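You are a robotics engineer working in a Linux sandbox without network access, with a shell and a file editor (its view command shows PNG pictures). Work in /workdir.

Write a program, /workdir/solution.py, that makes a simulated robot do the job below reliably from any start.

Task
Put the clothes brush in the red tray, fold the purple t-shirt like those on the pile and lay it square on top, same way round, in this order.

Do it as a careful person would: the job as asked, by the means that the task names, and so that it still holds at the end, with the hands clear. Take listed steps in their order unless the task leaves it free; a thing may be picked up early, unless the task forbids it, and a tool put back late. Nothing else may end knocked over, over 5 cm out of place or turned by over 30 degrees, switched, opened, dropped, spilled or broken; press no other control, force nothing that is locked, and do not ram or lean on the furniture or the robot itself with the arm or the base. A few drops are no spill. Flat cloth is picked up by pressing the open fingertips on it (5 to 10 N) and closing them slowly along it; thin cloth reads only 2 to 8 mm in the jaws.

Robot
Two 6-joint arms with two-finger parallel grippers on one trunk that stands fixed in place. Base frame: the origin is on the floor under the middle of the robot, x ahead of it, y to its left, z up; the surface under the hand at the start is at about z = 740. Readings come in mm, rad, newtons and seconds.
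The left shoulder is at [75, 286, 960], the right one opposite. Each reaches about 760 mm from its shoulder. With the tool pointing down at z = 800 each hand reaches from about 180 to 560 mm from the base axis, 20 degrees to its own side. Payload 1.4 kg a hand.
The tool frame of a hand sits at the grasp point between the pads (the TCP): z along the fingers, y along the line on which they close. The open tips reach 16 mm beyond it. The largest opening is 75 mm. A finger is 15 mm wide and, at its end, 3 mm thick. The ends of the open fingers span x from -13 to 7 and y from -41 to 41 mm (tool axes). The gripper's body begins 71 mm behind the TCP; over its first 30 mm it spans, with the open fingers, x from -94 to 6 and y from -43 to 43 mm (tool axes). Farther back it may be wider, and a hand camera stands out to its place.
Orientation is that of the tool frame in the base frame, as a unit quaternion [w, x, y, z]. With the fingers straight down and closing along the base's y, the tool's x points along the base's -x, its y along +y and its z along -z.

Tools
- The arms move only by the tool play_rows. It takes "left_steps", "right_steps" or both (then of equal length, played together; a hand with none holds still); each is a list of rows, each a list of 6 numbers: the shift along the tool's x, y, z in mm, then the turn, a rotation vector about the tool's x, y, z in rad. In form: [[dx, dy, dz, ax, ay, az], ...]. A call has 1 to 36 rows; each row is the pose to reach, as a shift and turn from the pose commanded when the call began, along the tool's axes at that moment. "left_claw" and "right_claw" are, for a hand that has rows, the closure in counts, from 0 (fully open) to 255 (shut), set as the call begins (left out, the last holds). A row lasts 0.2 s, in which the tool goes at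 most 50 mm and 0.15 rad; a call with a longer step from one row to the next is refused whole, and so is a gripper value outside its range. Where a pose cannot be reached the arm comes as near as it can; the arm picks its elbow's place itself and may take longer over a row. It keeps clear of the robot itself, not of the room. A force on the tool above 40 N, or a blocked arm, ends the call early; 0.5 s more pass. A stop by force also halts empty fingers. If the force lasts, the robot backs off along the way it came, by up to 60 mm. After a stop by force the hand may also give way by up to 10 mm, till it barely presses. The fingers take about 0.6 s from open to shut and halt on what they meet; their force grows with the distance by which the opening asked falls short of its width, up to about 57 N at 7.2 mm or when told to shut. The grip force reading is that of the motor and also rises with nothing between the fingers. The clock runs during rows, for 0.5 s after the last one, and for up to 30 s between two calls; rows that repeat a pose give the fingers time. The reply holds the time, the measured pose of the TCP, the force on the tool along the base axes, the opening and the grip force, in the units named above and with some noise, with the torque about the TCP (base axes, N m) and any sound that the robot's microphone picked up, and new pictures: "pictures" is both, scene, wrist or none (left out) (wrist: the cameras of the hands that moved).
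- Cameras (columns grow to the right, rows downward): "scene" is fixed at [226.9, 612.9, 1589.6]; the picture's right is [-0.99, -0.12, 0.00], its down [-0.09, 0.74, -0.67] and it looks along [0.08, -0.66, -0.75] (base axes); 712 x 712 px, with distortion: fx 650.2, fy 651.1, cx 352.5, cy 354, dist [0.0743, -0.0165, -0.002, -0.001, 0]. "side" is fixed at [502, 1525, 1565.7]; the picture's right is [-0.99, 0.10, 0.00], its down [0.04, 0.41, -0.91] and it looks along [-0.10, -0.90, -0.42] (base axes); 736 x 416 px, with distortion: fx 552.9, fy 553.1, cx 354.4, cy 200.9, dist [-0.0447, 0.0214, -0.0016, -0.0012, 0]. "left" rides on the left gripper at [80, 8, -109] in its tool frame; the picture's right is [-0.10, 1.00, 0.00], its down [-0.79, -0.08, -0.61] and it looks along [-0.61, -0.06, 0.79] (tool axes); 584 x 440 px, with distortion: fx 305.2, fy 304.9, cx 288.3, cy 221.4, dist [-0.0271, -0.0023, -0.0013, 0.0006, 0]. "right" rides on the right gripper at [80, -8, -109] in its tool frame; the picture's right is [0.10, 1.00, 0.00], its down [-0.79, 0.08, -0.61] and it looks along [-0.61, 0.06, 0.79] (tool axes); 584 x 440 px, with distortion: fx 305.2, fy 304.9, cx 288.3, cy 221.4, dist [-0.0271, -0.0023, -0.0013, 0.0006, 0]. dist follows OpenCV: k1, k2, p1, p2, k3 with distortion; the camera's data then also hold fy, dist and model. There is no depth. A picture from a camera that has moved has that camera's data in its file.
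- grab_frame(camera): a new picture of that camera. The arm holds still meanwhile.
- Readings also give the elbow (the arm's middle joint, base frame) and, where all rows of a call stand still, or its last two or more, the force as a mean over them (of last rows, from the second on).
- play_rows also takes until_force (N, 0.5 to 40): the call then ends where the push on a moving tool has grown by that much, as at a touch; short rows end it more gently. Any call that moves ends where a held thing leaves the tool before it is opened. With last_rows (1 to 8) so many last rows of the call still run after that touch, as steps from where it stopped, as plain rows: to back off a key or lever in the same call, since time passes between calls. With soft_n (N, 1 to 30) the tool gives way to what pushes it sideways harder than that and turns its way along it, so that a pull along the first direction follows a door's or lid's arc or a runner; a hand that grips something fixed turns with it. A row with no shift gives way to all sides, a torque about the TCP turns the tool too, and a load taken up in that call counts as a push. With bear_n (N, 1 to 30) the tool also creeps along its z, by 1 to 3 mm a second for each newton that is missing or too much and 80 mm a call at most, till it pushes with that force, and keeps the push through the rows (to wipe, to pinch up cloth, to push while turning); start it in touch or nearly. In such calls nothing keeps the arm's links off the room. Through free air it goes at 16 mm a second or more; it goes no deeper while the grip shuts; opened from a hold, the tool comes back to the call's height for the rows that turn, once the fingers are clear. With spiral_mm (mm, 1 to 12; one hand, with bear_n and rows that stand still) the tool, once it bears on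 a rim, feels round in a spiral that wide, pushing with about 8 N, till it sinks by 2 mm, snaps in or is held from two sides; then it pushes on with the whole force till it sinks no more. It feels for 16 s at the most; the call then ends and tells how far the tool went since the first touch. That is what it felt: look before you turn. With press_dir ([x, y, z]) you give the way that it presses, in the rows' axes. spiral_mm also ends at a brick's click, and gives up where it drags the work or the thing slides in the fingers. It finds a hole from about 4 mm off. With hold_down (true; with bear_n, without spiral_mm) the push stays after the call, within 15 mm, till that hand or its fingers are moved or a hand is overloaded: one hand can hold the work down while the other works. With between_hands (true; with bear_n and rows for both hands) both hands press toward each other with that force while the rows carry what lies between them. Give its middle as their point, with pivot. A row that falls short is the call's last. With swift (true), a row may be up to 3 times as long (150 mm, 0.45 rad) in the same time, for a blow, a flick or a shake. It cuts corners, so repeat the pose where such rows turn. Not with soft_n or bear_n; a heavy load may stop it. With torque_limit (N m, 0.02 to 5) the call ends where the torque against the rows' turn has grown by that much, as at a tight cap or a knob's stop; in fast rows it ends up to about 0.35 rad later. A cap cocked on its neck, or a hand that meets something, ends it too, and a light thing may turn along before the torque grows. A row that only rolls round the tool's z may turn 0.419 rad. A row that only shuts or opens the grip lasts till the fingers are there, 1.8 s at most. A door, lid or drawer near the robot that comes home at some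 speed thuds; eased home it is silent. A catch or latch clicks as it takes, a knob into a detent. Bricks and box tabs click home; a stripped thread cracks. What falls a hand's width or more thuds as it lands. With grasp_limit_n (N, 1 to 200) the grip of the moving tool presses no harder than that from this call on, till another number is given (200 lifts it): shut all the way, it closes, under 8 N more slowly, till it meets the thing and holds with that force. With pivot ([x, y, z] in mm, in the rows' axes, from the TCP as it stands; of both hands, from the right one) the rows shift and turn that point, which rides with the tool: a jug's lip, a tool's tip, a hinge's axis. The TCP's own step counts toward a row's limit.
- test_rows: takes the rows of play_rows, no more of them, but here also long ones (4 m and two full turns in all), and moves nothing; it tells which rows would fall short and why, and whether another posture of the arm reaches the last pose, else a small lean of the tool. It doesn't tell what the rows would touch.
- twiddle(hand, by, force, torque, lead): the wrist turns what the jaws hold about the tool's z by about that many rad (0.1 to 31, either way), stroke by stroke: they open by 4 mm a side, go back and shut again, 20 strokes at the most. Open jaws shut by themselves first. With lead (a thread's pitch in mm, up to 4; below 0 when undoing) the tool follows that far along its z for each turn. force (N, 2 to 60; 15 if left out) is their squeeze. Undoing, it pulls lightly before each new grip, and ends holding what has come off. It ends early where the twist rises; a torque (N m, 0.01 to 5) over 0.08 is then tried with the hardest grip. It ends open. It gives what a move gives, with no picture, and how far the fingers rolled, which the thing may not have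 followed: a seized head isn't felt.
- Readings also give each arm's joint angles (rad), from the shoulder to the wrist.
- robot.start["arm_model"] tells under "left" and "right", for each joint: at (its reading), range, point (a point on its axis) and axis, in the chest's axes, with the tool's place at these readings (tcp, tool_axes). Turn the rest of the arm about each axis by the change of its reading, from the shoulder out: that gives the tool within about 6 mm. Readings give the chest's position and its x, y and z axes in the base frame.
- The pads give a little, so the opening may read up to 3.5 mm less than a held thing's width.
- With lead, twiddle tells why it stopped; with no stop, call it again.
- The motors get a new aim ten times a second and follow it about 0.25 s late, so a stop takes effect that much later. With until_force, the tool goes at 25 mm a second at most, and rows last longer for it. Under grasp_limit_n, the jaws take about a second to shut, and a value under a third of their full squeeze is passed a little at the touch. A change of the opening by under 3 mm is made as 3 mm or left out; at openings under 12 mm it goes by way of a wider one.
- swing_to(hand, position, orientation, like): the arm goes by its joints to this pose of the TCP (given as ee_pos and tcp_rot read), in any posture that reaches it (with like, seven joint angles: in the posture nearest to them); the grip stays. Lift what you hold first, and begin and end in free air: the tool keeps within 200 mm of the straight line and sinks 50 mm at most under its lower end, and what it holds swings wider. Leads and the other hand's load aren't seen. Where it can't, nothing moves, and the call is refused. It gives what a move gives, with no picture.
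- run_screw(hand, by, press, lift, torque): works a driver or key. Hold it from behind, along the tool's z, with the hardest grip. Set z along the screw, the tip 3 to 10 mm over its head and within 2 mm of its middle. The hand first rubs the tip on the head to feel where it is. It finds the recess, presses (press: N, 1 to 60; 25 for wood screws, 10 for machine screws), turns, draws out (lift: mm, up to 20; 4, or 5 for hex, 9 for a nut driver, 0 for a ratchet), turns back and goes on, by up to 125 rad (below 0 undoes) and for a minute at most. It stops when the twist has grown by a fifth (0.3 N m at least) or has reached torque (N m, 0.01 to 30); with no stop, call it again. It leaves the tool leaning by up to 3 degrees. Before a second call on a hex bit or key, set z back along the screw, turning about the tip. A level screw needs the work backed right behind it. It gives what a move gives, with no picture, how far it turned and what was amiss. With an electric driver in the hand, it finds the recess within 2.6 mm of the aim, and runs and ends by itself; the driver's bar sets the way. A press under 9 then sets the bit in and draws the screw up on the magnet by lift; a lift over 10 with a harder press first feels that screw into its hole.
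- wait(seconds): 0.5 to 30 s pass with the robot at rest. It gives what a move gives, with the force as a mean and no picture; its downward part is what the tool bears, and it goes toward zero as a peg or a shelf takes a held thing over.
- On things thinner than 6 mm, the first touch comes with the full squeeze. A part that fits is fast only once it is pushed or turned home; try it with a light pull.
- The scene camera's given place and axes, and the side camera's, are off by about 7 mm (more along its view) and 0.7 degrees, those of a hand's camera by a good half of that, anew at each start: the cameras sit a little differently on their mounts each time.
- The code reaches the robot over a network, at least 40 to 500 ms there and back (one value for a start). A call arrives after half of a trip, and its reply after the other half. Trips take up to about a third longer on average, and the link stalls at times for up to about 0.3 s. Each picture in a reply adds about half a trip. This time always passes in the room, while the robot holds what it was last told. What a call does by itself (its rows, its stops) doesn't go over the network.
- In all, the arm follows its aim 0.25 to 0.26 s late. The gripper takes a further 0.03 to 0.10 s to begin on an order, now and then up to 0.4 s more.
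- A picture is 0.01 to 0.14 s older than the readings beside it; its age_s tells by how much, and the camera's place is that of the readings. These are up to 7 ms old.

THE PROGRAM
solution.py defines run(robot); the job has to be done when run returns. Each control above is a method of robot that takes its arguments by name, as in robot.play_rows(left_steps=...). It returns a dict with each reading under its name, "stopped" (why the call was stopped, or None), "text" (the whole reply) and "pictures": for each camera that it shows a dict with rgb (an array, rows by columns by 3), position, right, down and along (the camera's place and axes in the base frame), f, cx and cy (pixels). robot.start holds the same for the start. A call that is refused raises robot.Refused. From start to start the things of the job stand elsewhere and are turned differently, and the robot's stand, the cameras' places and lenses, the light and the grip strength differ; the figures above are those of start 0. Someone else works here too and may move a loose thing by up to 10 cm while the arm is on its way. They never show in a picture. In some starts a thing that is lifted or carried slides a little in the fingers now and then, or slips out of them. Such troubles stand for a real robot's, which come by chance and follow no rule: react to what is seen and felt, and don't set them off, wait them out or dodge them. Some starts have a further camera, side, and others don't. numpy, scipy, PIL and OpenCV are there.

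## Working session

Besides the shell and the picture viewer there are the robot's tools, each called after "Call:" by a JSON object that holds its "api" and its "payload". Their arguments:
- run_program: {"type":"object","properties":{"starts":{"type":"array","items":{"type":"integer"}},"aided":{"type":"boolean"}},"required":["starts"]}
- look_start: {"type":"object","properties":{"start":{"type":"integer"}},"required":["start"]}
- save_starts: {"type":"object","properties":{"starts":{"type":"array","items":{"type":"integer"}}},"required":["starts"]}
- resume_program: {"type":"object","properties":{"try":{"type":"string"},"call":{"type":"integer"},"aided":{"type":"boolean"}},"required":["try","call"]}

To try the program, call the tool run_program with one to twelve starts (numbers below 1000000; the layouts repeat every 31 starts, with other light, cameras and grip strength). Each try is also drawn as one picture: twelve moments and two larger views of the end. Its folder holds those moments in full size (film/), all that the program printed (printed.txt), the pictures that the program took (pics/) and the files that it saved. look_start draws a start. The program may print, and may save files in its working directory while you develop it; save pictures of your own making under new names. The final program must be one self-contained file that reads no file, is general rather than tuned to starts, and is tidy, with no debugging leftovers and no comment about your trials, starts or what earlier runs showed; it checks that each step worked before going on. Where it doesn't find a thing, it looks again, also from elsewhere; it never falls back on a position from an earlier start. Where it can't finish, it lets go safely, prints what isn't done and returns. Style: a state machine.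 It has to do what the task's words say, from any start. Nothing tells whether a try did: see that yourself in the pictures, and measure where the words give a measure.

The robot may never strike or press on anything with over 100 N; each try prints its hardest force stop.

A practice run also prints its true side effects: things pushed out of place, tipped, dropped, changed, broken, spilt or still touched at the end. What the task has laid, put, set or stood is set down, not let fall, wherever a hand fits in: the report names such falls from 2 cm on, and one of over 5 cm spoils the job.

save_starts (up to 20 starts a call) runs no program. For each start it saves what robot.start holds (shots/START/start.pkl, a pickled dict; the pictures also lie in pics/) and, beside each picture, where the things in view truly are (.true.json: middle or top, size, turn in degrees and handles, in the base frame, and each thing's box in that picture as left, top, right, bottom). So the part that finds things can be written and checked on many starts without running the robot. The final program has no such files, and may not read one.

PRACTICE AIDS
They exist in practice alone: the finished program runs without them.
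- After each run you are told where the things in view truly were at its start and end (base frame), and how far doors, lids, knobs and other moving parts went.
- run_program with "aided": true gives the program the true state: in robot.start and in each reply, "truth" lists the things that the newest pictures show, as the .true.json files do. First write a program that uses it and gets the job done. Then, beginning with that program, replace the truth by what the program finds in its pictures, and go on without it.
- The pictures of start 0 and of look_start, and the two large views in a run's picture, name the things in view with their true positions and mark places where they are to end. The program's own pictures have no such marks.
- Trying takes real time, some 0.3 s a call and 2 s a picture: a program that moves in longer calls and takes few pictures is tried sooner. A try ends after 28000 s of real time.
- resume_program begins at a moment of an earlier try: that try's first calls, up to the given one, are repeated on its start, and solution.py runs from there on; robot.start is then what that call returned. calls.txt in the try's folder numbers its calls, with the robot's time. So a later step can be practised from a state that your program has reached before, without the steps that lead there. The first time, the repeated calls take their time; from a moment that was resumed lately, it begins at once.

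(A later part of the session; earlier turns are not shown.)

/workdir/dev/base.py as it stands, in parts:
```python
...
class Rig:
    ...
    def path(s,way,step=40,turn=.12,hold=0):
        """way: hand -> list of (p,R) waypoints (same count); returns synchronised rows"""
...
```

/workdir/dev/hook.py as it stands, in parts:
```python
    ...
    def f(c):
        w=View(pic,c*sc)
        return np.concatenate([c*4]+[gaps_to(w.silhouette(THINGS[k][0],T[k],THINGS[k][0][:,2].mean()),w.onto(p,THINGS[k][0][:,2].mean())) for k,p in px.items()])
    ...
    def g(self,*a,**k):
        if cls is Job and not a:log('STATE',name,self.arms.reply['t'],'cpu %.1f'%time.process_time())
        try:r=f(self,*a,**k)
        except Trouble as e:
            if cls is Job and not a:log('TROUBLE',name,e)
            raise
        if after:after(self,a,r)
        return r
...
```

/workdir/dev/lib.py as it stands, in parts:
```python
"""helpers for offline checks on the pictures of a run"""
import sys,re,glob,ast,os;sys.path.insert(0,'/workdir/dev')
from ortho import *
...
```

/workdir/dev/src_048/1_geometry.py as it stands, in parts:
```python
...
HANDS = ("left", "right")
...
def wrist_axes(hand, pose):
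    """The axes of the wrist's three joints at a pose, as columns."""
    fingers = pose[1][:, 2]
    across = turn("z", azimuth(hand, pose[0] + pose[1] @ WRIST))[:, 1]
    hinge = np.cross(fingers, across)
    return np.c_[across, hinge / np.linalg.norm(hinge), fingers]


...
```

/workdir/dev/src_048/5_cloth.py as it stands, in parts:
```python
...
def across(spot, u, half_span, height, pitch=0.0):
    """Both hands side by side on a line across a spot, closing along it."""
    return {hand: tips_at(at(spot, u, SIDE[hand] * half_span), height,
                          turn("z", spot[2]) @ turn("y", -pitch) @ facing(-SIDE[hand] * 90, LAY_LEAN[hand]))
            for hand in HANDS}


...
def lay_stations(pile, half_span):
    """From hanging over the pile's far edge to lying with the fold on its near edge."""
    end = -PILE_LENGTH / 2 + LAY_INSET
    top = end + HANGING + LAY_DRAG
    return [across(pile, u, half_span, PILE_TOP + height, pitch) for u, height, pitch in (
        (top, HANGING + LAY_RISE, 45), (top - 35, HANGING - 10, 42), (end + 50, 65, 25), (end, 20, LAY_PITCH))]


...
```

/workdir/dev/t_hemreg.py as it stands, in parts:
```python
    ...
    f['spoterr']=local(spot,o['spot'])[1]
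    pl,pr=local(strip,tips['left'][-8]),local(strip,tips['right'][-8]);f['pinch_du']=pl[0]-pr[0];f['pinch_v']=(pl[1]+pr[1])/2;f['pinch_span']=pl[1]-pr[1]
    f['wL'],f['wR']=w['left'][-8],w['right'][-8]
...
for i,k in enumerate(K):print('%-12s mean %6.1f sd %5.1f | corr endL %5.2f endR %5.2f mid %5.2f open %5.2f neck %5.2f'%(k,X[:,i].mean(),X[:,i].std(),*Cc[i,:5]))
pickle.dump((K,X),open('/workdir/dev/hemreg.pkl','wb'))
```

```bash
cd /workdir; cat > dev/t_hemreg2.py <<'E'
import sys,pickle;sys.path.insert(0,'/workdir/dev')
from lib import *
K,X=pickle.load(open('/workdir/dev/hemreg.pkl','rb'));g=lambda k:X[:,K.index(k)]
mid=np.array([425.,22,0]);pile=np.array([360.,-215,4])
F={k:g(k) for k in K}
P=across(mid,0,56,746);O=lay_stations(pile,66)[0]
for h in HANDS:
    we=np.c_[g(h[0]+'we0'),g(h[0]+'we1'),g(h[0]+'we2')]
    for n,pose in(('p',P[h]),('o',O[h])):
        e=we@wrist_axes(h,pose).T
        print(h,n,wrist_axes(h,pose).round(2).tolist())
        for i,a in enumerate('xyz'):F[h[0]+n+a]=e[:,i]
def reg(y,*ks,drop=None):
    A=np.c_[np.ones(len(X)),np.array([F[k] for k in ks]).T];Y=F[y]
    if drop is not None:A,Y=np.delete(A,drop,0),np.delete(Y,drop)
    b=np.linalg.lstsq(A,Y,rcond=None)[0];r=Y-A@b;s=np.sqrt(r@r/(len(Y)-len(b)));se=s*np.sqrt(np.diag(np.linalg.inv(A.T@A)))
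    print(y,'sd %.1f -> %.1f'%(Y.std(),s),' '.join('%s %.2f(%.1f)'%(k,x,x/e) for k,x,e in zip(('c',)+ks,b,b/b*se)))
for d in(None,48):
    reg('mid','smid','lwe2',drop=d);reg('mid','smid','lwe0','lwe1','lwe2','rwe0','rwe1','rwe2',drop=d);reg('mid','smid','lpx','lpy','lpz','rpx','rpy','rpz',drop=d)
reg('open','sL','sR');reg('open','sL','sR','over_span');reg('open','sL','sR','w','over_span');reg('open','sL','sR','pinch_span','over_span','first')
reg('endL','sL','sR','over_span','lwe2');reg('endL','sL','sR','w','lwe2');reg('endR','sL','sR','over_span','lwe2')
reg('neck','sneck','pinch_du','lwe0','lwe1','lwe2','rwe0','rwe1','rwe2')
for f in(1,-1):print(f,{k:(round(g(k)[g('first')==f].mean()),round(g(k)[g('first')==f].std())) for k in('sL','sR','w','endL','endR','over_span')})
E
python3 dev/t_hemreg2.py
```

```text
left p [[0.38, 0.89, 0.0], [0.92, -0.37, -0.59], [0.0, 0.27, -0.81]]
left o [[0.79, 0.35, 0.61], [0.61, -0.46, -0.55], [0.0, 0.82, -0.57]]
right p [[-0.56, 0.81, 0.0], [0.83, 0.55, 0.34], [0.0, 0.2, -0.94]]
right o [[0.01, 0.72, 0.64], [1.0, -0.01, 0.39], [0.0, 0.69, -0.66]]
mid sd 12.8 -> 11.1 c 8.41(5.3) smid 0.64(2.5) lwe2 -1.71(-3.6)
mid sd 12.8 -> 11.5 c 7.24(1.6) smid 0.61(2.2) lwe0 0.57(0.7) lwe1 0.90(0.7) lwe2 -1.90(-3.0) rwe0 0.78(1.0) rwe1 0.08(0.0) rwe2 0.05(0.0)
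mid sd 12.8 -> 11.5 c 7.24(1.6) smid 0.61(2.2) lpx 0.55(0.4) lpy 0.39(0.5) lpz 2.06(1.9) rpx -0.40(-0.2) rpy 0.67(0.5) rpz 0.19(0.2)
mid sd 11.4 -> 10.3 c 7.87(5.3) smid 0.64(2.6) lwe2 -1.26(-2.7)
mid sd 11.4 -> 10.6 c 8.00(1.9) smid 0.63(2.4) lwe0 0.36(0.5) lwe1 0.58(0.5) lwe2 -1.27(-2.1) rwe0 0.96(1.3) rwe1 0.67(0.3) rwe2 -0.29(-0.3)
mid sd 11.4 -> 10.6 c 8.00(1.9) smid 0.63(2.4) lpx 0.34(0.3) lpy 0.25(0.4) lpz 1.39(1.4) rpx -0.09(-0.1) rpy 1.10(0.8) rpz 0.71(0.6)
open sd 33.8 -> 20.4 c 76.13(22.4) sL 1.41(4.5) sR -1.27(-4.9)
open sd 33.8 -> 17.9 c -163.95(-2.7) sL 0.77(2.4) sR -0.84(-3.4) over_span 1.94(3.9)
open sd 33.8 -> 15.2 c 94.96(1.2) sL 0.99(3.5) sR -0.73(-3.4) w -3.99(-4.3) over_span 5.30(5.9)
open sd 33.8 -> 16.0 c -180.63(-3.2) sL 0.84(2.9) sR -0.80(-3.6) pinch_span -2.90(-3.6) over_span 4.47(5.4) first 0.55(0.2)
endL sd 23.8 -> 14.9 c -88.15(-1.7) sL 0.86(3.2) sR -0.15(-0.7) over_span 1.07(2.6) lwe2 -1.79(-2.8)
endL sd 23.8 -> 15.8 c -40.04(-0.5) sL 1.04(3.6) sR -0.31(-1.4) w 0.50(1.1) lwe2 -1.87(-2.7)
endR sd 18.2 -> 13.3 c 74.64(1.6) sL 0.11(0.5) sR 0.68(3.7) over_span -0.85(-2.3) lwe2 -1.26(-2.2)
neck sd 10.2 -> 7.4 c 1.47(0.5) sneck 0.92(6.4) pinch_du 0.80(1.8) lwe0 -1.08(-1.9) lwe1 -0.46(-0.5) lwe2 -0.36(-0.9) rwe0 0.12(0.2) rwe1 1.12(0.8) rwe2 0.20(0.3)
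1 {'sL': (10, 10), 'sR': (-9, 12), 'w': (176, 6), 'endL': (62, 23), 'endR': (-41, 19), 'over_span': (130, 7)}
-1 {'sL': (1, 10), 'sR': (1, 12), 'w': (168, 6), 'endL': (46, 21), 'endR': (-30, 16), 'over_span': (123, 7)}
```

```bash
cd /workdir; ls; ls dev src; wc -l src/*; cat dev/build.sh; cat src/1_geometry.py src/2_sight.py
```

```text
__pycache__
dev
pics
runs
shots
solution.py
src
start0
view
dev:
__pycache__
at.py
base.py
build.sh
clean_025.py
clean_048.py
closeup.py
counter
creases.py
crop.py
dry.py
exp010.py
exp015.py
exp017.py
exp018.py
exp021.py
exp022.py
exp023.py
exp027.py
exp028.py
exp029.py
exp030.py
exp031.py
exp033.py
exp035.py
exp039.py
exp041.py
exp043.py
fake.py
fold.py
fold2.py
hang.py
hemreg.pkl
hems.py
hook.py
kin.py
last.sh
layouts.py
lib.py
logs.sh
mont.py
mount.pkl
om.py
ortho.py
pileview.py
pk.sh
profile.py
resumed.py
score.py
see.py
seq.py
sides.py
skew.py
src_029
src_039
src_046
src_047
src_048
stages.py
strips.py
sub.py
summ.py
t_bias.py
t_brush.py
t_bstat.py
t_cal.py
t_cal2.py
t_cast.py
t_clear.py
t_col.py
t_err.py
t_err2.py
t_err3.py
t_err4.py
t_err5.py
t_find.py
t_frame.py
t_hand.py
t_hemreg.py
t_hemreg2.py
t_ik.py
t_m2.py
t_mask.py
t_once.py
t_once2.py
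t_once3.py
t_park.py
t_pile.py
t_pile2.py
t_plan.py
t_probe.py
t_probe2.py
t_probe3.py
t_reach.py
t_ret.py
t_sc.py
t_side.py
t_slide.py
t_stack.py
t_stack2.py
t_strip.py
t_tip.py
t_tip2.py
t_tip3.py
t_wood.py
t_wr.py
t_wr2.py
t_wr3.py
t_wr4.py
t_wr5.py
t_wr6.py
tab.py
top.py
tops.py
trace.py
trace2.py
two.sh
widths.py
wr3.pkl
zoom.py

src:
1_geometry.py
2_sight.py
3_motion.py
4_brush.py
5_cloth.py
6_job.py
  165 src/1_geometry.py
  302 src/2_sight.py
  190 src/3_motion.py
   60 src/4_brush.py
  125 src/5_cloth.py
  463 src/6_job.py
 1305 total
#!/bin/bash
# build.sh [experiment]: solution.py from src, with the development hooks if an experiment is named
cd /workdir; cat src/[0-9]_*.py > solution.py
[ -n "$1" ] && cat dev/hook.py dev/$1.py >> solution.py
python3 -m py_compile solution.py && wc -l solution.py
"""Put the brush in the tray, fold the t-shirt and lay it square on the pile.

Lengths are in mm and angles in degrees, in the robot's base frame.
A pose is (position, rotation matrix) of a TCP; a spot is (x, y, heading) on the table.
"""
import itertools
import re
from collections import Counter

import cv2
import numpy as np
from scipy.optimize import least_squares
from scipy.spatial import cKDTree
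from scipy.spatial.transform import Rotation

HANDS = ("left", "right")
SIDE = {"left": 1, "right": -1}
ARM_BASE = {"left": np.array([60.0, 300.0]), "right": np.array([60.0, -300.0])}
DOWN = np.diag([-1.0, 1.0, -1.0])
UP = np.array([0.0, 0.0, 1.0])
TIP = np.array([0.0, 0.0, 16.0])
WRIST = np.array([-44.1, 0.0, -166.4])
WRIST_LINK = 73.9
HAND_CAMERA = np.array([80.0, 0.0, -109.0])
HAND_BODY = np.array([(x, y, z) for x in (6.0, -44, -94) for y in (-43, 0, 43) for z in (-71, -101)])

TABLE = 740.0
CLOTH = TABLE + 2
BRUSH_TOP = TABLE + 34
TRAY_FLOOR = TABLE + 4
PILE_TOP = TABLE + 41
PILE_LENGTH, PILE_WIDTH = 244.0, 215.0


class Trouble(Exception):
    """A step did not go as it should."""


# ---------------------------------------------------------------- geometry

def turn(axis, angle):
    c, s = np.cos(np.radians(angle)), np.sin(np.radians(angle))
    return np.array({"x": [[1, 0, 0], [0, c, -s], [0, s, c]],
                     "y": [[c, 0, s], [0, 1, 0], [-s, 0, c]],
                     "z": [[c, -s, 0], [s, c, 0], [0, 0, 1]]}[axis])


def facing(heading, lean=0.0, roll=0.0):
    """Fingers down and closing across the heading, leaning ahead and rolled to the left."""
    return turn("z", heading) @ turn("x", roll) @ turn("y", -lean) @ DOWN


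def bearing(vector):
    return float(np.degrees(np.arctan2(vector[1], vector[0])))


def azimuth(hand, point):
    return bearing(np.asarray(point)[:2] - ARM_BASE[hand])


def nearest_axis(heading, wanted):
    """Of a line's two headings, the one nearer to the wanted heading."""
    return wanted + (heading - wanted + 90) % 180 - 90


def at(spot, ahead=0.0, left=0.0):
    return spot[:2] + turn("z", spot[2])[:2, :2] @ [ahead, left]


def local(spot, points):
    return (np.asarray(points)[..., :2] - spot[:2]) @ turn("z", spot[2])[:2, :2]


def apart(a, b):
    return float(np.hypot(a[0] - b[0], a[1] - b[1]))


def tip_of(pose):
    return pose[0] + pose[1] @ TIP


def tips_at(point, height, rotation):
    """The pose with the finger ends over a point and their lowest edge at a height."""
    return np.r_[point[:2], height + 7 * abs(rotation[2, 0])] - rotation @ TIP, rotation


def moved(pose, shift):
    return pose[0] + shift, pose[1]


def posture(hand, pose):
    """The arm at a pose: its leeway, and the places of its joints from the base to the wrist."""
    position, rotation = pose
    fingers = rotation[:, 2]
    wrist = position + rotation @ WRIST
    outward, across, _ = turn("z", azimuth(hand, wrist)).T
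    link = fingers - across * (fingers @ across)
    link /= np.linalg.norm(link)
    root = np.r_[ARM_BASE[hand], 960] + 20 * outward
    line = wrist - WRIST_LINK * link - root
    upper, fore, span = 264.0, 252.2, np.linalg.norm(line)
    elbow = np.arccos(np.clip((upper ** 2 + fore ** 2 - span ** 2) / (2 * upper * fore), -1, 1))
    rise = np.arctan2(line[2], line @ outward) + np.arccos(
        np.clip((upper ** 2 + span ** 2 - fore ** 2) / (2 * upper * span), -1, 1))
    shoulder, bend = np.pi / 2 - rise, elbow - 0.2402
    pitch = rise + bend - np.pi - np.arctan2(link[2], link @ outward)
    sway = np.arcsin(np.clip(fingers @ across, -1, 1))
    hinge = np.cross(link, across)
    twist = np.arctan2(np.cross(hinge, rotation[:, 0]) @ fingers, -hinge @ rotation[:, 0])
    limits = (2.059 - shoulder, shoulder + 1.536, bend - 0.035, 3.054 - bend,
              1.536 - abs(pitch), 1.536 - abs(sway), 2.059 - abs(twist))
    joints = [root - 100 * UP, root, root + upper * (np.cos(rise) * outward + np.sin(rise) * UP),
              root + line, wrist]
    return min((upper + fore - span) / 3, np.degrees(min(limits))), joints


def wrist_axes(hand, pose):
    """The axes of the wrist's three joints at a pose, as columns."""
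    fingers = pose[1][:, 2]
    across = turn("z", azimuth(hand, pose[0] + pose[1] @ WRIST))[:, 1]
    hinge = np.cross(fingers, across)
    return np.c_[across, hinge / np.linalg.norm(hinge), fingers]


def wrist_levers(hand, pose):
    """How the finger ends move with each of the wrist's three joints, as columns."""
    axes = wrist_axes(hand, pose)
    reach = pose[1] @ (TIP - WRIST)
    return np.cross(axes.T, [reach + WRIST_LINK * np.cross(axes[:, 0], axes[:, 1]), reach, reach]).T


def tip_error(hand, pose, wrist_error):
    """How far the finger ends lie from their reading, given how far the wrist's joints do.

    An arm reads true with its fingers down, straight ahead of its base.
    """
    ahead = np.r_[ARM_BASE[hand] + (400, 0), TABLE], DOWN
    return (wrist_levers(hand, pose) - wrist_levers(hand, ahead)) @ (wrist_error * (0.95, 0.75, 1))


def leeway(hand, pose, lifts=(0,)):
    """How far a pose lies inside the arm's range: degrees to a joint limit or spare reach / 3."""
    return min(posture(hand, moved(pose, lift * UP))[0] for lift in lifts)


def sight_clearance(eye, targets, hand, pose):
    """How far the lines of sight to the targets pass from the arm and the hand's body."""
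    joints = posture(hand, pose)[1]
    links = np.concatenate([np.linspace(a, b, 7) for a, b in zip(joints, joints[1:])])
    body = pose[0] + np.r_[HAND_BODY, [HAND_CAMERA, (40, 0, -115)]] @ pose[1].T
    lines = np.atleast_2d(targets) - eye
    lines /= np.linalg.norm(lines, axis=1, keepdims=True)
    gaps = [np.linalg.norm(np.cross(points[:, None] - eye, lines), axis=2).min(0) for points in (links, body)]
    return np.minimum(gaps[0] - 55, gaps[1] - 25)


def over_pile(pile, points, margin):
    return np.all(abs(local(pile, points)) < np.array([PILE_LENGTH, PILE_WIDTH]) / 2 + margin, axis=-1)


def hand_clear(pose, pile):
    """Whether the hand's body and camera stay off the table and the pile."""
    points = pose[0] + np.r_[HAND_BODY, [HAND_CAMERA]] @ pose[1].T
    points[-1, 2] -= 16
    return bool(np.all(points[:, 2] > np.where(over_pile(pile, points, 20), PILE_TOP + 10, TABLE + 16)))


# ---------------------------------------------------------------- sight

PURPLE, RED, WOOD = 43.0, -4.0, -52.0
WORK_AREA = np.array([[150.0, -780.0], [900.0, 640.0]])


def prism(length, width, corner, heights):
    """Vertices of an upright block with rounded corners."""
    ring = [np.array([np.sign(c) * (length / 2 - corner), np.sign(s) * (width / 2 - corner)])
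            + corner * np.array([c, s])
            for c, s in ((np.cos(a), np.sin(a)) for a in np.radians(np.arange(11.25, 360, 22.5)))]
    return np.array([[*point, z] for z in heights for point in ring])


BRUSH = prism(130, 44, 20, (TABLE + 15, BRUSH_TOP + 1))
TRAY = prism(190, 110, 0, (TABLE, TABLE + 28))
PILE = prism(227, 201, 38, (TABLE + 8, PILE_TOP - 3)) @ turn("z", 1.5) + (-1.6, -0.7, 0)
STACK = np.r_[PILE, prism(230, 203, 30, (PILE_TOP + 19,)) + (-6, 0, 0)]
FINGERS = np.array([(x, side * y, z) for xs, y, z in (((6, -6), 2, 16), ((7, -34), 11, -29))
                    for x in xs for side in (1, -1)], float)
NECK = 484.0
HALF_SHIRT = [(0, 182), (293, 183), (279, 219), (378, 280), (388, 273), (460, 146),
              (490, 74), (502, 59), (488, 38), (NECK, 0)]
STRIP_WIDTH = 176.0
HALF_STRIP = [(0, STRIP_WIDTH / 2 - 6), (470, STRIP_WIDTH / 2 + 6)] + HALF_SHIRT[-4:]


def garment(left, right):
    """A flat outline from its two halves, each given from the hem to the neck."""
    return np.array([(u, v, CLOTH) for u, v in left] + [(u, -v, CLOTH) for u, v in right[-2::-1]])


SHIRT = garment(HALF_SHIRT, HALF_SHIRT)
ONE_SIDE_FOLDED = {1: garment(HALF_STRIP, HALF_SHIRT), -1: garment(HALF_SHIRT, HALF_STRIP)}
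STRIP = garment(HALF_STRIP, HALF_STRIP)


def evenly(polygon):
    """Points 4 mm apart along a polygon's edge."""
    ring = np.r_[polygon, polygon[:1]]
    run = np.r_[0, np.cumsum(np.linalg.norm(np.diff(ring, axis=0), axis=1))]
    marks = np.arange(0, min(run[-1], 8000), 4.0)
    return np.c_[np.interp(marks, run, ring[:, 0]), np.interp(marks, run, ring[:, 1])]


def gaps_to(polygon, points):
    """Distance of each point from the edge of a polygon."""
    edges = np.roll(polygon, -1, axis=0) - polygon
    offsets = points[:, None] - polygon
    share = np.clip((offsets * edges).sum(2) / ((edges ** 2).sum(1) + 1e-9), 0, 1)
    return np.linalg.norm(offsets - share[..., None] * edges, axis=2).min(1)


class View:
    """A picture with its camera, corrected by a shift (mm) and a rotation vector (rad)."""

    def __init__(self, picture, correction):
        self.picture = picture
        self.eye = np.asarray(picture["position"]) + correction[:3]
        self.axes = Rotation.from_rotvec(correction[3:]).apply(
            np.array([picture["right"], picture["down"], picture["along"]]))
        self.lens = np.array([[picture["f"], 0, picture["cx"]],
                              [0, picture.get("fy", picture["f"]), picture["cy"]], [0, 0, 1.0]])
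        self.distortion = np.asarray(picture.get("dist", np.zeros(5)), float)
        self.tint = None

    def pixels(self, points):
        seen = (np.reshape(points, (-1, 3)) - self.eye) @ self.axes.T
        flat = cv2.projectPoints(seen, np.zeros(3), np.zeros(3), self.lens, self.distortion)[0]
        return flat.reshape(*np.shape(points)[:-1], 2)

    def onto(self, pixels, height):
        """Where the rays through these pixels meet a level plane."""
        flat = cv2.undistortPoints(np.reshape(pixels, (-1, 1, 2)).astype(float),
                                   self.lens, self.distortion)[:, 0]
        rays = np.c_[flat, np.ones(len(flat))] @ self.axes
        return self.eye[:2] + rays[:, :2] * (height - self.eye[2]) / np.minimum(rays[:, 2:], -1e-3)

    def sample(self, layer, points):
        where = self.pixels(points).astype(np.float32)
        return cv2.remap(layer, where[..., 0], where[..., 1], cv2.INTER_LINEAR)

    def strength(self, hue):
        """How strongly each pixel has this hue, taking the table's colour as grey."""
        if self.tint is None:
            light = np.log(cv2.GaussianBlur(self.picture["rgb"].astype(np.float32), (0, 0), 0.7) + 6)
            light[..., ::2] -= light[..., 1:2]
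            grid = np.stack(np.meshgrid(np.arange(200, 800, 15.0), np.arange(-650, 550, 15.0), TABLE), -1)
            table = self.sample(light, grid[:, :, 0]).reshape(-1, 3)
            table = table[(table[:, 1] > 3.5) & (np.hypot(table[:, 0], table[:, 2]) < 0.22)]
            grey = np.median(table[table[:, 1] >= np.median(table[:, 1])], axis=0) if len(table) > 30 else 0
            self.tint = (light - grey)[..., ::2]
        axes = turn("z", hue)[:2, :2].astype(np.float32)
        along, aside = np.moveaxis(self.tint @ axes, -1, 0)
        return along * (abs(aside) < 0.4 * along)

    def outlines(self, hue, height):
        """The outlines of this hue in the work area, as points 4 mm apart at a height."""
        mask = (self.strength(hue) > 0.22).astype(np.uint8)
        mask = cv2.morphologyEx(mask, cv2.MORPH_OPEN, np.ones((3, 3), np.uint8))
        mask = cv2.resize(mask, None, fx=2, fy=2, interpolation=cv2.INTER_NEAREST)
        found = []
        for contour in cv2.findContours(mask, cv2.RETR_EXTERNAL, cv2.CHAIN_APPROX_NONE)[0]:
            if len(contour) < 100:
                continue
            points = self.onto(contour[:, 0] / 2 - 0.25, height)
            points = cv2.blur(np.r_[points[-4:], points, points[:4]], (1, 9))[4:-4]
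            middle = points.mean(0)
            if np.all(middle > WORK_AREA[0]) and np.all(middle < WORK_AREA[1]):
                found.append(evenly(points))
        return found

    def silhouette(self, shape, spot, height):
        """The outline that a shape at a spot shows, cast onto a level plane."""
        points = shape @ turn("z", spot[2]).T + [spot[0], spot[1], 0]
        scale = (self.eye[2] - height) / (self.eye[2] - points[:, 2:])
        cast = self.eye[:2] + (points[:, :2] - self.eye[:2]) * scale
        if np.ptp(shape[:, 2]) == 0:
            return cast
        return cast[cv2.convexHull(cast.astype(np.float32), returnPoints=False)[:, 0]]

    def in_frame(self, points, height):
        where = self.pixels(np.c_[points, np.full(len(points), height)])
        return np.all((where > 3) & (where < np.array(self.picture["rgb"].shape[1::-1]) - 4), axis=1)

    def match(self, shape, outline, height, guess):
        """Fit a shape to an outline; gives the spot and the share of its edge that bears it out."""
        spot = np.asarray(guess, float)
        soft = not any(shape is crisp for crisp in (BRUSH, TRAY, SHIRT))
        for slack in (15.0, 7.0 if soft and shape is not PILE else 3.0):
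            spot = spot + least_squares(
                lambda step: gaps_to(self.silhouette(shape, spot + step, height), outline), np.zeros(3),
                loss="cauchy", f_scale=slack, xtol=1e-2, ftol=1e-3, max_nfev=25).x
        edge = evenly(self.silhouette(shape, spot, height))
        shown = edge[self.in_frame(edge, height)]
        met = cKDTree(outline).query(shown)[0] < (12 if soft else 7)
        return spot, met.sum() / max(len(shown), 0.55 * len(edge))

    def find(self, shape, hue, need, hint=None):
        """The spot of a thing of known shape and hue, or None if too little of its edge shows."""
        height = shape[:, 2].mean()
        full = cv2.contourArea(cv2.convexHull(shape[:, :2].astype(np.float32)))
        best = None
        for outline in self.outlines(hue, height):
            moments = cv2.moments(outline.astype(np.float32))
            guesses = [] if hint is None or cKDTree(outline).query(hint[:2])[0] > 250 else [hint]
            whole = self.in_frame(outline, height)
            if 0.3 * full < moments["m00"] < 2.2 * full:
                middle = np.array([moments["m10"], moments["m01"]]) / moments["m00"]
                heading = bearing((moments["mu20"] - moments["mu02"], 2 * moments["mu11"])) / 2
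                guess = np.r_[middle - 0.8 * shape[:, :2].mean(0), 0 if hue == PURPLE else heading]
                guesses.append(guess)
                if not whole.all():
                    guesses.append(guess + np.r_[0.5 * (outline[~whole].mean(0) - middle), 0])
            for guess in guesses if whole.sum() > 20 else ():
                spot, share = self.match(shape, outline[whole], height, guess)
                if share > need:
                    best, need = spot, share
        return best

    def cloth_edges(self):
        """Points on the edges of all purple cloth, as if it lay flat on the table."""
        outlines = [points[self.in_frame(points, CLOTH)] for points in self.outlines(PURPLE, CLOTH)]
        return np.concatenate(outlines or [np.zeros((0, 2))])

    def measure_open_side(self, shirt, side):
        """The shirt's spot from the collar and the side that still lies flat."""
        edge = self.cloth_edges()
        near = gaps_to(self.silhouette(SHIRT, shirt, CLOTH), edge) < 40
        edge = edge[near & (side * local(shirt, edge)[:, 1] > -30)]
        if len(edge) < 100:
            return shirt
        spot = self.match(SHIRT, edge, CLOTH, shirt)[0]
        return np.r_[at(shirt, 0, local(shirt, spot)[1]), spot[2]]

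    def measure_strip(self, strip):
        """The folded strip's spot and mean width, from its two flanks and its two ends."""
        edge = self.cloth_edges()
        half_thickness = 4 + np.clip(local(strip, edge)[:, :1], 0, NECK) / 60
        u, v = local(strip, edge + (self.eye[:2] - edge) * half_thickness / (self.eye[2] - CLOTH)).T
        flanks = []
        for side in (1, -1):
            flank = abs(side * v - STRIP_WIDTH / 2) < 36
            bands = {mark: side * v[flank & (abs(u - mark) < 15)] for mark in range(35, 440, 25)}
            marks = [(mark, side * np.percentile(band, 25)) for mark, band in bands.items() if len(band) > 3]
            if len(marks) < 5:
                return strip, STRIP_WIDTH
            flanks.append(np.polyfit(*np.transpose(marks), 1))
        slope, aside = np.mean(flanks, axis=0)
        ends = [u[(abs(u - end) < 25) & (abs(v) < half)] - end for end, half in ((0, 70), (NECK, 30))]
        ahead = np.mean([np.median(end) for end in ends if len(end) > 8] or [0])
        return (np.r_[at(strip, ahead, aside), strip[2] + bearing((1, slope))],
                np.polyval(flanks[0] - flanks[1], NECK / 2))

    def overhang(self, shape, spot):
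        """How far purple cloth shows beyond a shape at a spot."""
        height = shape[:, 2].mean()
        edge = self.silhouette(shape, spot, height).astype(np.float32)
        return max((-cv2.pointPolygonTest(edge, (float(x), float(y)), True)
                    for outline in self.outlines(PURPLE, height) for x, y in outline), default=np.inf)

    def shows_shift(self, earlier, shape, hue, spot):
        """Whether the thing's hue shows near its spot where an earlier view had none."""
        height, ticks = shape[:, 2].mean(), np.arange(-260.0, 261.0, 4)
        middle = at(spot, *shape[:, :2].mean(0))
        grid = np.stack(np.meshgrid(middle[0] + ticks, middle[1] + ticks, height), -1)[:, :, 0]
        before = cv2.dilate(earlier.sample(earlier.strength(hue), grid), np.ones((5, 5), np.uint8))
        new = (self.sample(self.strength(hue), grid) > 0.3) & (before < 0.2)
        points = grid[cv2.erode(new.astype(np.uint8), np.ones((2, 2), np.uint8)) > 0][:, :2]
        edge = self.silhouette(shape, spot, height).astype(np.float32)
        outside = [-cv2.pointPolygonTest(edge, (float(x), float(y)), True) for x, y in points]
        return sum(6 < gap < 110 for gap in outside) > 12

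    def find_fingertips(self, pose):
        """The pixel of the shut fingers' end in front of the shirt, or None."""
        tip, search, size = tip_of(pose), 38, 17
        sight = (tip - self.eye) / np.linalg.norm(tip - self.eye)
        across = np.cross(sight, UP) / np.linalg.norm(np.cross(sight, UP))
        plane = np.array([across, np.cross(sight, across)])
        ticks = np.arange(-search - size, search + size + 1.0)
        purple = self.sample(self.strength(PURPLE), tip + np.stack(np.meshgrid(ticks, ticks), -1) @ plane)
        wedge = np.zeros((2 * size + 1,) * 2, np.float32)
        corners = (FINGERS - TIP) @ pose[1].T @ plane.T + size
        cv2.fillConvexPoly(wedge, cv2.convexHull(np.round(corners * 16).astype(np.int32)), 1.0, shift=4)
        if np.mean(purple > 0.3) < 0.2:
            return None
        cover = np.clip((0.9 - purple / np.median(purple[purple > 0.3])) / 0.35, 0, 1).astype(np.float32)
        misfit = cv2.matchTemplate(cover, cv2.GaussianBlur(wedge, (0, 0), 1.5), cv2.TM_SQDIFF) / wedge.size
        least, _, where, _ = cv2.minMaxLoc(misfit)
        return self.pixels(tip + (np.array(where) - search) @ plane) if least < 0.04 else None


def hand_camera(picture, hand, reading, wrist_error, offset):
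    """The view of a hand's camera, from where it truly is when the arm reads this pose."""
    rotation = wrist_axes(hand, reading) @ wrist_error
    swing = np.cross(rotation, picture["position"] - tip_of(reading))
    return View(picture, np.r_[tip_error(hand, reading, wrist_error) + offset + swing, rotation])


def measure_wrist(picture, hand, reading, shirt):
    """How far the wrist's joints lie from their readings (rad), by the flat shirt's edge; or None."""
    view = View(picture, np.zeros(6))
    edge = view.silhouette(SHIRT, shirt, CLOTH)
    seen = max(view.outlines(PURPLE, CLOTH), key=len, default=None)
    if seen is None:
        return None
    pixels = view.pixels(np.c_[seen, np.full(len(seen), CLOTH)])
    aside, below = (pixels - view.pixels(tip_of(reading))).T / picture["f"]
    nearness = 250 / np.linalg.norm(np.c_[seen, np.full(len(seen), CLOTH)] - view.eye, axis=1)
    usable = (below < 1.3 * abs(aside) - 0.08) & view.in_frame(seen, CLOTH) & (nearness ** 2 * gaps_to(edge, seen) < 110)
    pixels, nearness = pixels[usable][::2], nearness[usable][::2]
    if len(pixels) < 80:
        return None
    spread = np.r_[np.full(3, np.radians(2.5)), 18, 18, 6]

    def misfit(values):
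        trial = hand_camera(picture, hand, reading, *np.split(values * spread, 2))
        return np.r_[3 * values, nearness * gaps_to(edge, trial.onto(pixels, CLOTH))]

    values = np.zeros(6)
    for slack in (30, 10, 3):
        values = least_squares(misfit, values, loss="cauchy", f_scale=slack).x
    return (values * spread)[:3] if np.mean(misfit(values)[6:] < 3) > 0.6 and max(abs(values)) < 5 else None


def showing_pose(hand, point, eye):
    """A pose with the fingertips on the cloth, turned so that the camera sees them."""
    def merit(option):
        pose = option[0]
        return min(sight_clearance(eye, tip_of(pose), hand, pose)[0], 45) - option[1]

    options = [(tips_at(point, CLOTH, facing(azimuth(hand, point) + swing, lean, roll)),
                0.3 * (abs(lean) + abs(roll)) + 0.03 * abs(swing))
               for swing, lean, roll in itertools.product((-60, -30, 0, 30, 60), (-15, 0, 15, 30), (-24, -12, 0, 12, 24))]
    return max((option for option in options if leeway(hand, option[0], (-15, 80)) > 6
                and (option[0][0] + option[0][1] @ HAND_CAMERA)[0] > 200), key=merit)[0]


def hem_viewpoint(hand, shirt, height):
    """A pose from which the hand's camera sees the whole hem and both flanks of the flat shirt."""
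    poses = [tips_at(at(shirt, 40, SIDE[hand] * v), TABLE + height, facing(SIDE[hand] * 17, -10))
             for v in range(-60, 100, 12)]
    return next((pose for pose in poses if leeway(hand, pose) > 4), poses[-1])


def reconcile(touches):
    """The camera's correction and each hand's level offset that best explain where fingertips were seen."""
    spread = np.r_[np.full(3, 6.0), np.full(3, np.radians(0.45)), np.full(4, 1.5)]

    def unpack(values):
        values = values * spread
        return values[:6], dict(zip(HANDS, values[6:].reshape(2, 2)))

    def misfit(values):
        correction, offsets = unpack(values)
        gaps = [View(picture, correction).onto(pixel, CLOTH + 4)[0] - tip[:2] - offsets[hand]
                for hand, picture, pixel, tip in touches]
        return np.r_[values, np.ravel(gaps) / 1.5]

    return unpack(least_squares(misfit, np.zeros(10), loss="soft_l1", f_scale=2).x)
```

```bash
cd /workdir; cat src/3_motion.py src/4_brush.py
```

```text
# ---------------------------------------------------------------- motion

OPEN, SHUT = 0, 255
ROW_SHIFT, ROW_TURN, ROWS_PER_CALL = 49.0, 0.147, 36


def claw_for(opening):
    return int(np.clip(round((75 - opening) * 255 / 75), OPEN, SHUT))


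def parking_pose(hand, eye):
    """A pose out to the hand's own side that hides the least of the table from the camera."""
    table = np.array([(x, y, TABLE) for x in range(190, 780, 50) for y in range(-600, 500, 50)])
    poses = [(np.r_[at(np.r_[ARM_BASE[hand], SIDE[hand] * heading], radius), 920], facing(SIDE[hand] * heading, 10))
             for heading, radius in ((85, 270), (100, 270), (115, 400), (130, 420))]
    return min(poses, key=lambda pose: np.sum(sight_clearance(eye, table, hand, pose) < 0))


def drawn_back(hand, pose):
    """A pose above the given one and nearer to the arm's base, to come in from."""
    return moved(pose, turn("z", azimuth(hand, pose[0])) @ (-35, 0, 105))


def pressed(hand, pose, depth):
    """The aim that presses the fingertips straight down at a pose, though the soft arm gives way outward."""
    give = 0.33 * turn("z", azimuth(hand, pose[0]))[:2, 0] + 0.38 * pose[1][:2, 2]
    return moved(pose, -depth * np.r_[give, 1])


def between(start, end, share):
    rotation = Rotation.from_matrix(start[1].T @ end[1]).as_rotvec() * share
    return start[0] + (end[0] - start[0]) * share, start[1] @ Rotation.from_rotvec(rotation).as_matrix()


def around(hand, start, end, share):
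    """Like between, but on an arc round the arm's base."""
    base = np.r_[ARM_BASE[hand], 0]
    angles = [azimuth(hand, pose[0]) for pose in (start, end)]
    ends = [(turn("z", -a) @ (p - base), turn("z", -a) @ r) for a, (p, r) in zip(angles, (start, end))]
    position, rotation = between(*ends, share)
    swing = turn("z", angles[0] + (angles[1] - angles[0]) * share)
    return base + swing @ position, swing @ rotation


def strides(start, end, step):
    angle = np.arccos(np.clip((np.trace(start[1].T @ end[1]) - 1) / 2, -1, 1))
    return max(np.linalg.norm(end[0] - start[0]) / step, angle / ROW_TURN)


class Arms:
    """Takes the hands through poses. A way maps each moving hand to a list of poses.

    A hand's goal is where it should truly be; its aim is what the motors were last told.
    """

    def __init__(self, robot):
        self.robot = robot
        self.reply = robot.start
        self.offset = {hand: np.zeros(3) for hand in HANDS}
        self.wrist_error = {hand: np.zeros(3) for hand in HANDS}
        self.aim = {hand: self.reading(hand) for hand in HANDS}
        self.goal = dict(self.aim)
        self.lag = {hand: np.zeros(3) for hand in HANDS}
        self.claw = {hand: OPEN for hand in HANDS}
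        self.astray = set()
        eye = np.asarray(robot.start["pictures"]["scene"]["position"])
        self.parking = {hand: parking_pose(hand, eye) for hand in HANDS}

    def reading(self, hand):
        w, x, y, z = self.reply[hand + "_tcp_rot"]
        return np.array(self.reply[hand + "_ee_pos"]), Rotation.from_quat([x, y, z, w]).as_matrix()

    def error(self, hand, pose):
        return tip_error(hand, pose, self.wrist_error[hand]) + self.offset[hand]

    def pose(self, hand):
        """The reading, moved to where the fingers truly are."""
        reading = self.reading(hand)
        return moved(reading, self.error(hand, reading))

    def as_read(self, hand, pose):
        return moved(pose, -self.error(hand, pose))

    def levelled(self, hand, pose, depth):
        """The pose turned about the finger ends so that both bear alike, pressed down by a depth."""
        error = wrist_axes(hand, pose) @ (self.wrist_error[hand] - (np.radians(0.05 * depth), 0, 0))
        axis = np.cross(pose[1][:, 1], UP)
        rotation = Rotation.from_rotvec(-axis * (axis @ error)).as_matrix() @ pose[1]
        return tip_of(pose) - rotation @ TIP, rotation

    def opening(self, hand):
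        return self.reply[hand + "_gripper_width"]

    def miss(self, hand):
        return tip_of(self.goal[hand]) - tip_of(self.pose(hand))

    def steps(self, way):
        """Rows for play_rows: shifts and turns from the commanded pose, in its axes."""
        rows = {}
        for hand, poses in way.items():
            origin, axes = self.aim[hand]
            rows[hand + "_steps"] = [np.r_[axes.T @ (p - origin), Rotation.from_matrix(axes.T @ r).as_rotvec()]
                                     .tolist() for p, r in poses]
        return rows

    def play(self, way, claw=None, **options):
        if claw is not None:
            options.update({hand + "_claw": claw for hand in way})
            self.claw.update({hand: claw for hand in way})
        self.reply = self.robot.play_rows(**self.steps(way), **options)
        short = re.search(r"out of reach[^(]*\(row (\d+):.*short by ([\d.]+) mm", self.reply["text"])
        for hand, poses in way.items():
            self.aim[hand] = poses[int(short[1]) - 1 if short else -1]
            if self.reply["stopped"] or short and float(short[2]) > 15:
                self.aim[hand] = self.reading(hand)
        if self.reply["stopped"] or short:
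            self.astray.update(way)
        if self.reply["stopped"]:
            raise Trouble(f"the move was stopped: {self.reply['stopped']}")
        return not short

    def move(self, way, step=ROW_SHIFT, hold=0, claw=None, arc=False, **options):
        """Go through the way's poses, all hands in step; False if a pose was out of reach."""
        rows = {hand: [self.aim[hand]] for hand in way}
        for poses in zip(*way.values()):
            legs = {hand: (rows[hand][-1], self.as_read(hand, moved(pose, self.lag[hand])))
                    for hand, pose in zip(way, poses)}
            count = max(1, int(np.ceil(max(strides(*leg, step) for leg in legs.values()))))
            while True:
                shares = np.arange(1, count + 1) / count
                new = {hand: [around(hand, *leg, s) if arc else between(*leg, s) for s in shares]
                       for hand, leg in legs.items()}
                excess = max(strides(a, b, step) for hand in way
                             for a, b in zip([rows[hand][-1]] + new[hand], new[hand]))
                if excess <= 1.001:
                    break
                count += 1
            for hand in way:
                rows[hand] += new[hand]
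        rows = {hand: poses[1:] + poses[-1:] * hold for hand, poses in rows.items()}
        self.goal.update({hand: poses[-1] for hand, poses in way.items()})
        total = len(next(iter(rows.values())))
        return all(self.play({hand: poses[first:first + ROWS_PER_CALL] for hand, poses in rows.items()},
                             claw, **options) for first in range(0, total, ROWS_PER_CALL))

    def travel(self, way, **options):
        """A long move through free air."""
        for hand in way:
            self.lag[hand] = np.zeros(3)
        return self.move(way, arc=True, **options)

    def shift(self, hands, shift, **options):
        return self.move({hand: [moved(self.goal[hand], shift)] for hand in hands}, **options)

    def allow_for_lag(self, hands, share=(1, 1, 1)):
        """The soft joints rest off their aim: from now on, aim beyond by as much."""
        for hand in hands:
            self.lag[hand] = np.clip(self.lag[hand] + self.miss(hand) * share, -25, 25)

    def settle(self, hand, direction, tolerance):
        """Make up what the hand lacks of its goal along a direction."""
        lack = self.miss(hand) @ direction
        if abs(lack) > tolerance:
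            self.lag[hand] = self.lag[hand] + lack * direction
            self.shift([hand], 0)

    def feel_down(self, hand, pose):
        """Lower the fingertips until they rest; gives how far below the pose that is."""
        for depth in (2, 14, 26):
            self.move({hand: [pressed(hand, pose, depth)]}, step=12)
            if self.miss(hand)[2] < -8.5:
                break
        return pose[0][2] - self.pose(hand)[0][2]

    def grip(self, hands, claw, **options):
        self.play({hand: [self.aim[hand]] for hand in hands}, claw, **options)

    def park(self, hands=HANDS):
        """Take the hands out of the camera's way; there, a lost command is set anew."""
        way = {hand: [self.parking[hand]] for hand in hands if apart(self.pose(hand)[0], self.parking[hand][0]) > 45}
        if way:
            self.travel(way)
        for hand in sorted(self.astray.intersection(hands)):
            position, rotation = self.parking[hand]
            x, y, z, w = Rotation.from_matrix(rotation).as_quat()
            self.reply = self.robot.swing_to(hand=hand, position=position.tolist(), orientation=[w, x, y, z])
            self.aim[hand] = self.goal[hand] = self.parking[hand]
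            self.astray.discard(hand)


# ---------------------------------------------------------------- plans for the brush

GRASP_HEIGHT = BRUSH_TOP - 7


def lies_in(tray, brush):
    return bool(np.all(abs(local(tray, [at(brush, -45), at(brush, 45)])) < (82, 38)))


def upright_grasp(brush):
    """The left hand's pose straight over the brush's middle, if it reaches there."""
    pose = np.r_[brush[:2], GRASP_HEIGHT + 2], facing(nearest_axis(brush[2], azimuth("left", brush)))
    return pose if leeway("left", pose, (0, 55)) > 3 else None


def leaning_grasp(brush, pile):
    """The right hand's plainest grasp as (pose, lean), or None.

    To reach farther it leans along the brush, takes it nearer to its end, comes a little
    askew so that the jaws turn it, and rolls.
    """
    outward = azimuth("right", brush)
    axis = np.r_[brush[:2], nearest_axis(brush[2], outward)]
    sense = np.sign(axis[2] - outward)
    options = itertools.product(range(0, 49, 4), (0, 15, 28, 36, 45), (0, 8, 16, 24), (0, 5, 10))
    for lean, offset, skew, roll in sorted(options, key=lambda o: np.dot(o, (0.15, 0.2, 0.4, 1))):
        if offset + 0.42 * skew > 46:
            continue
        pose = (np.r_[at(axis, -offset, 0.37 * sense * roll), GRASP_HEIGHT + 0.4 * roll],
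                facing(axis[2] - sense * skew, lean, -sense * roll))
        if leeway("right", pose, (0, 55)) > 3 and hand_clear(pose, pile):
            return pose, lean
    return None


def relay_pose(shirt, lean):
    """Where the right hand sets the brush on the flat shirt, in the left hand's reach."""
    poses = [(np.array([x, y, GRASP_HEIGHT + 2]), facing(heading, lean))
             for x in (360, 390) for y in (20, 50) for heading in (10, 25)
             if abs(local(shirt, (x, y))[1]) < 150]
    if not poses:
        raise Trouble("there is no place to pass the brush on")
    return max(poses, key=lambda pose: leeway("right", pose, (0, 60)))


def hook_stroke(brush, pile):
    """The right hand's two poses that pull the brush's nearer end round from behind, or None."""
    outward = azimuth("right", brush)
    axis = np.r_[brush[:2], nearest_axis(brush[2], outward + 15)]
    sense = np.sign(axis[2] - outward)
    inward = -turn("z", outward + 0.5 * nearest_axis(axis[2] + 90 - outward, 0))[:, 0]
    for margin, length, offset, height, lean, twist in itertools.product(
            (3, 0), (66, 50, 34), (32, 44), (14, 20), range(30, 75, 3), (60, -60, 80, -80, 100, -100)):
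        start = tips_at(at(axis, -offset, -sense * 36), TABLE + height, facing(outward, lean) @ turn("z", twist))
        if (all(hand_clear(moved(start, share * length * inward), pile) for share in (1, 0.5, 0))
                and leeway("right", start, (0, 45)) > margin):
            return start, moved(start, length * inward)
    return None
```

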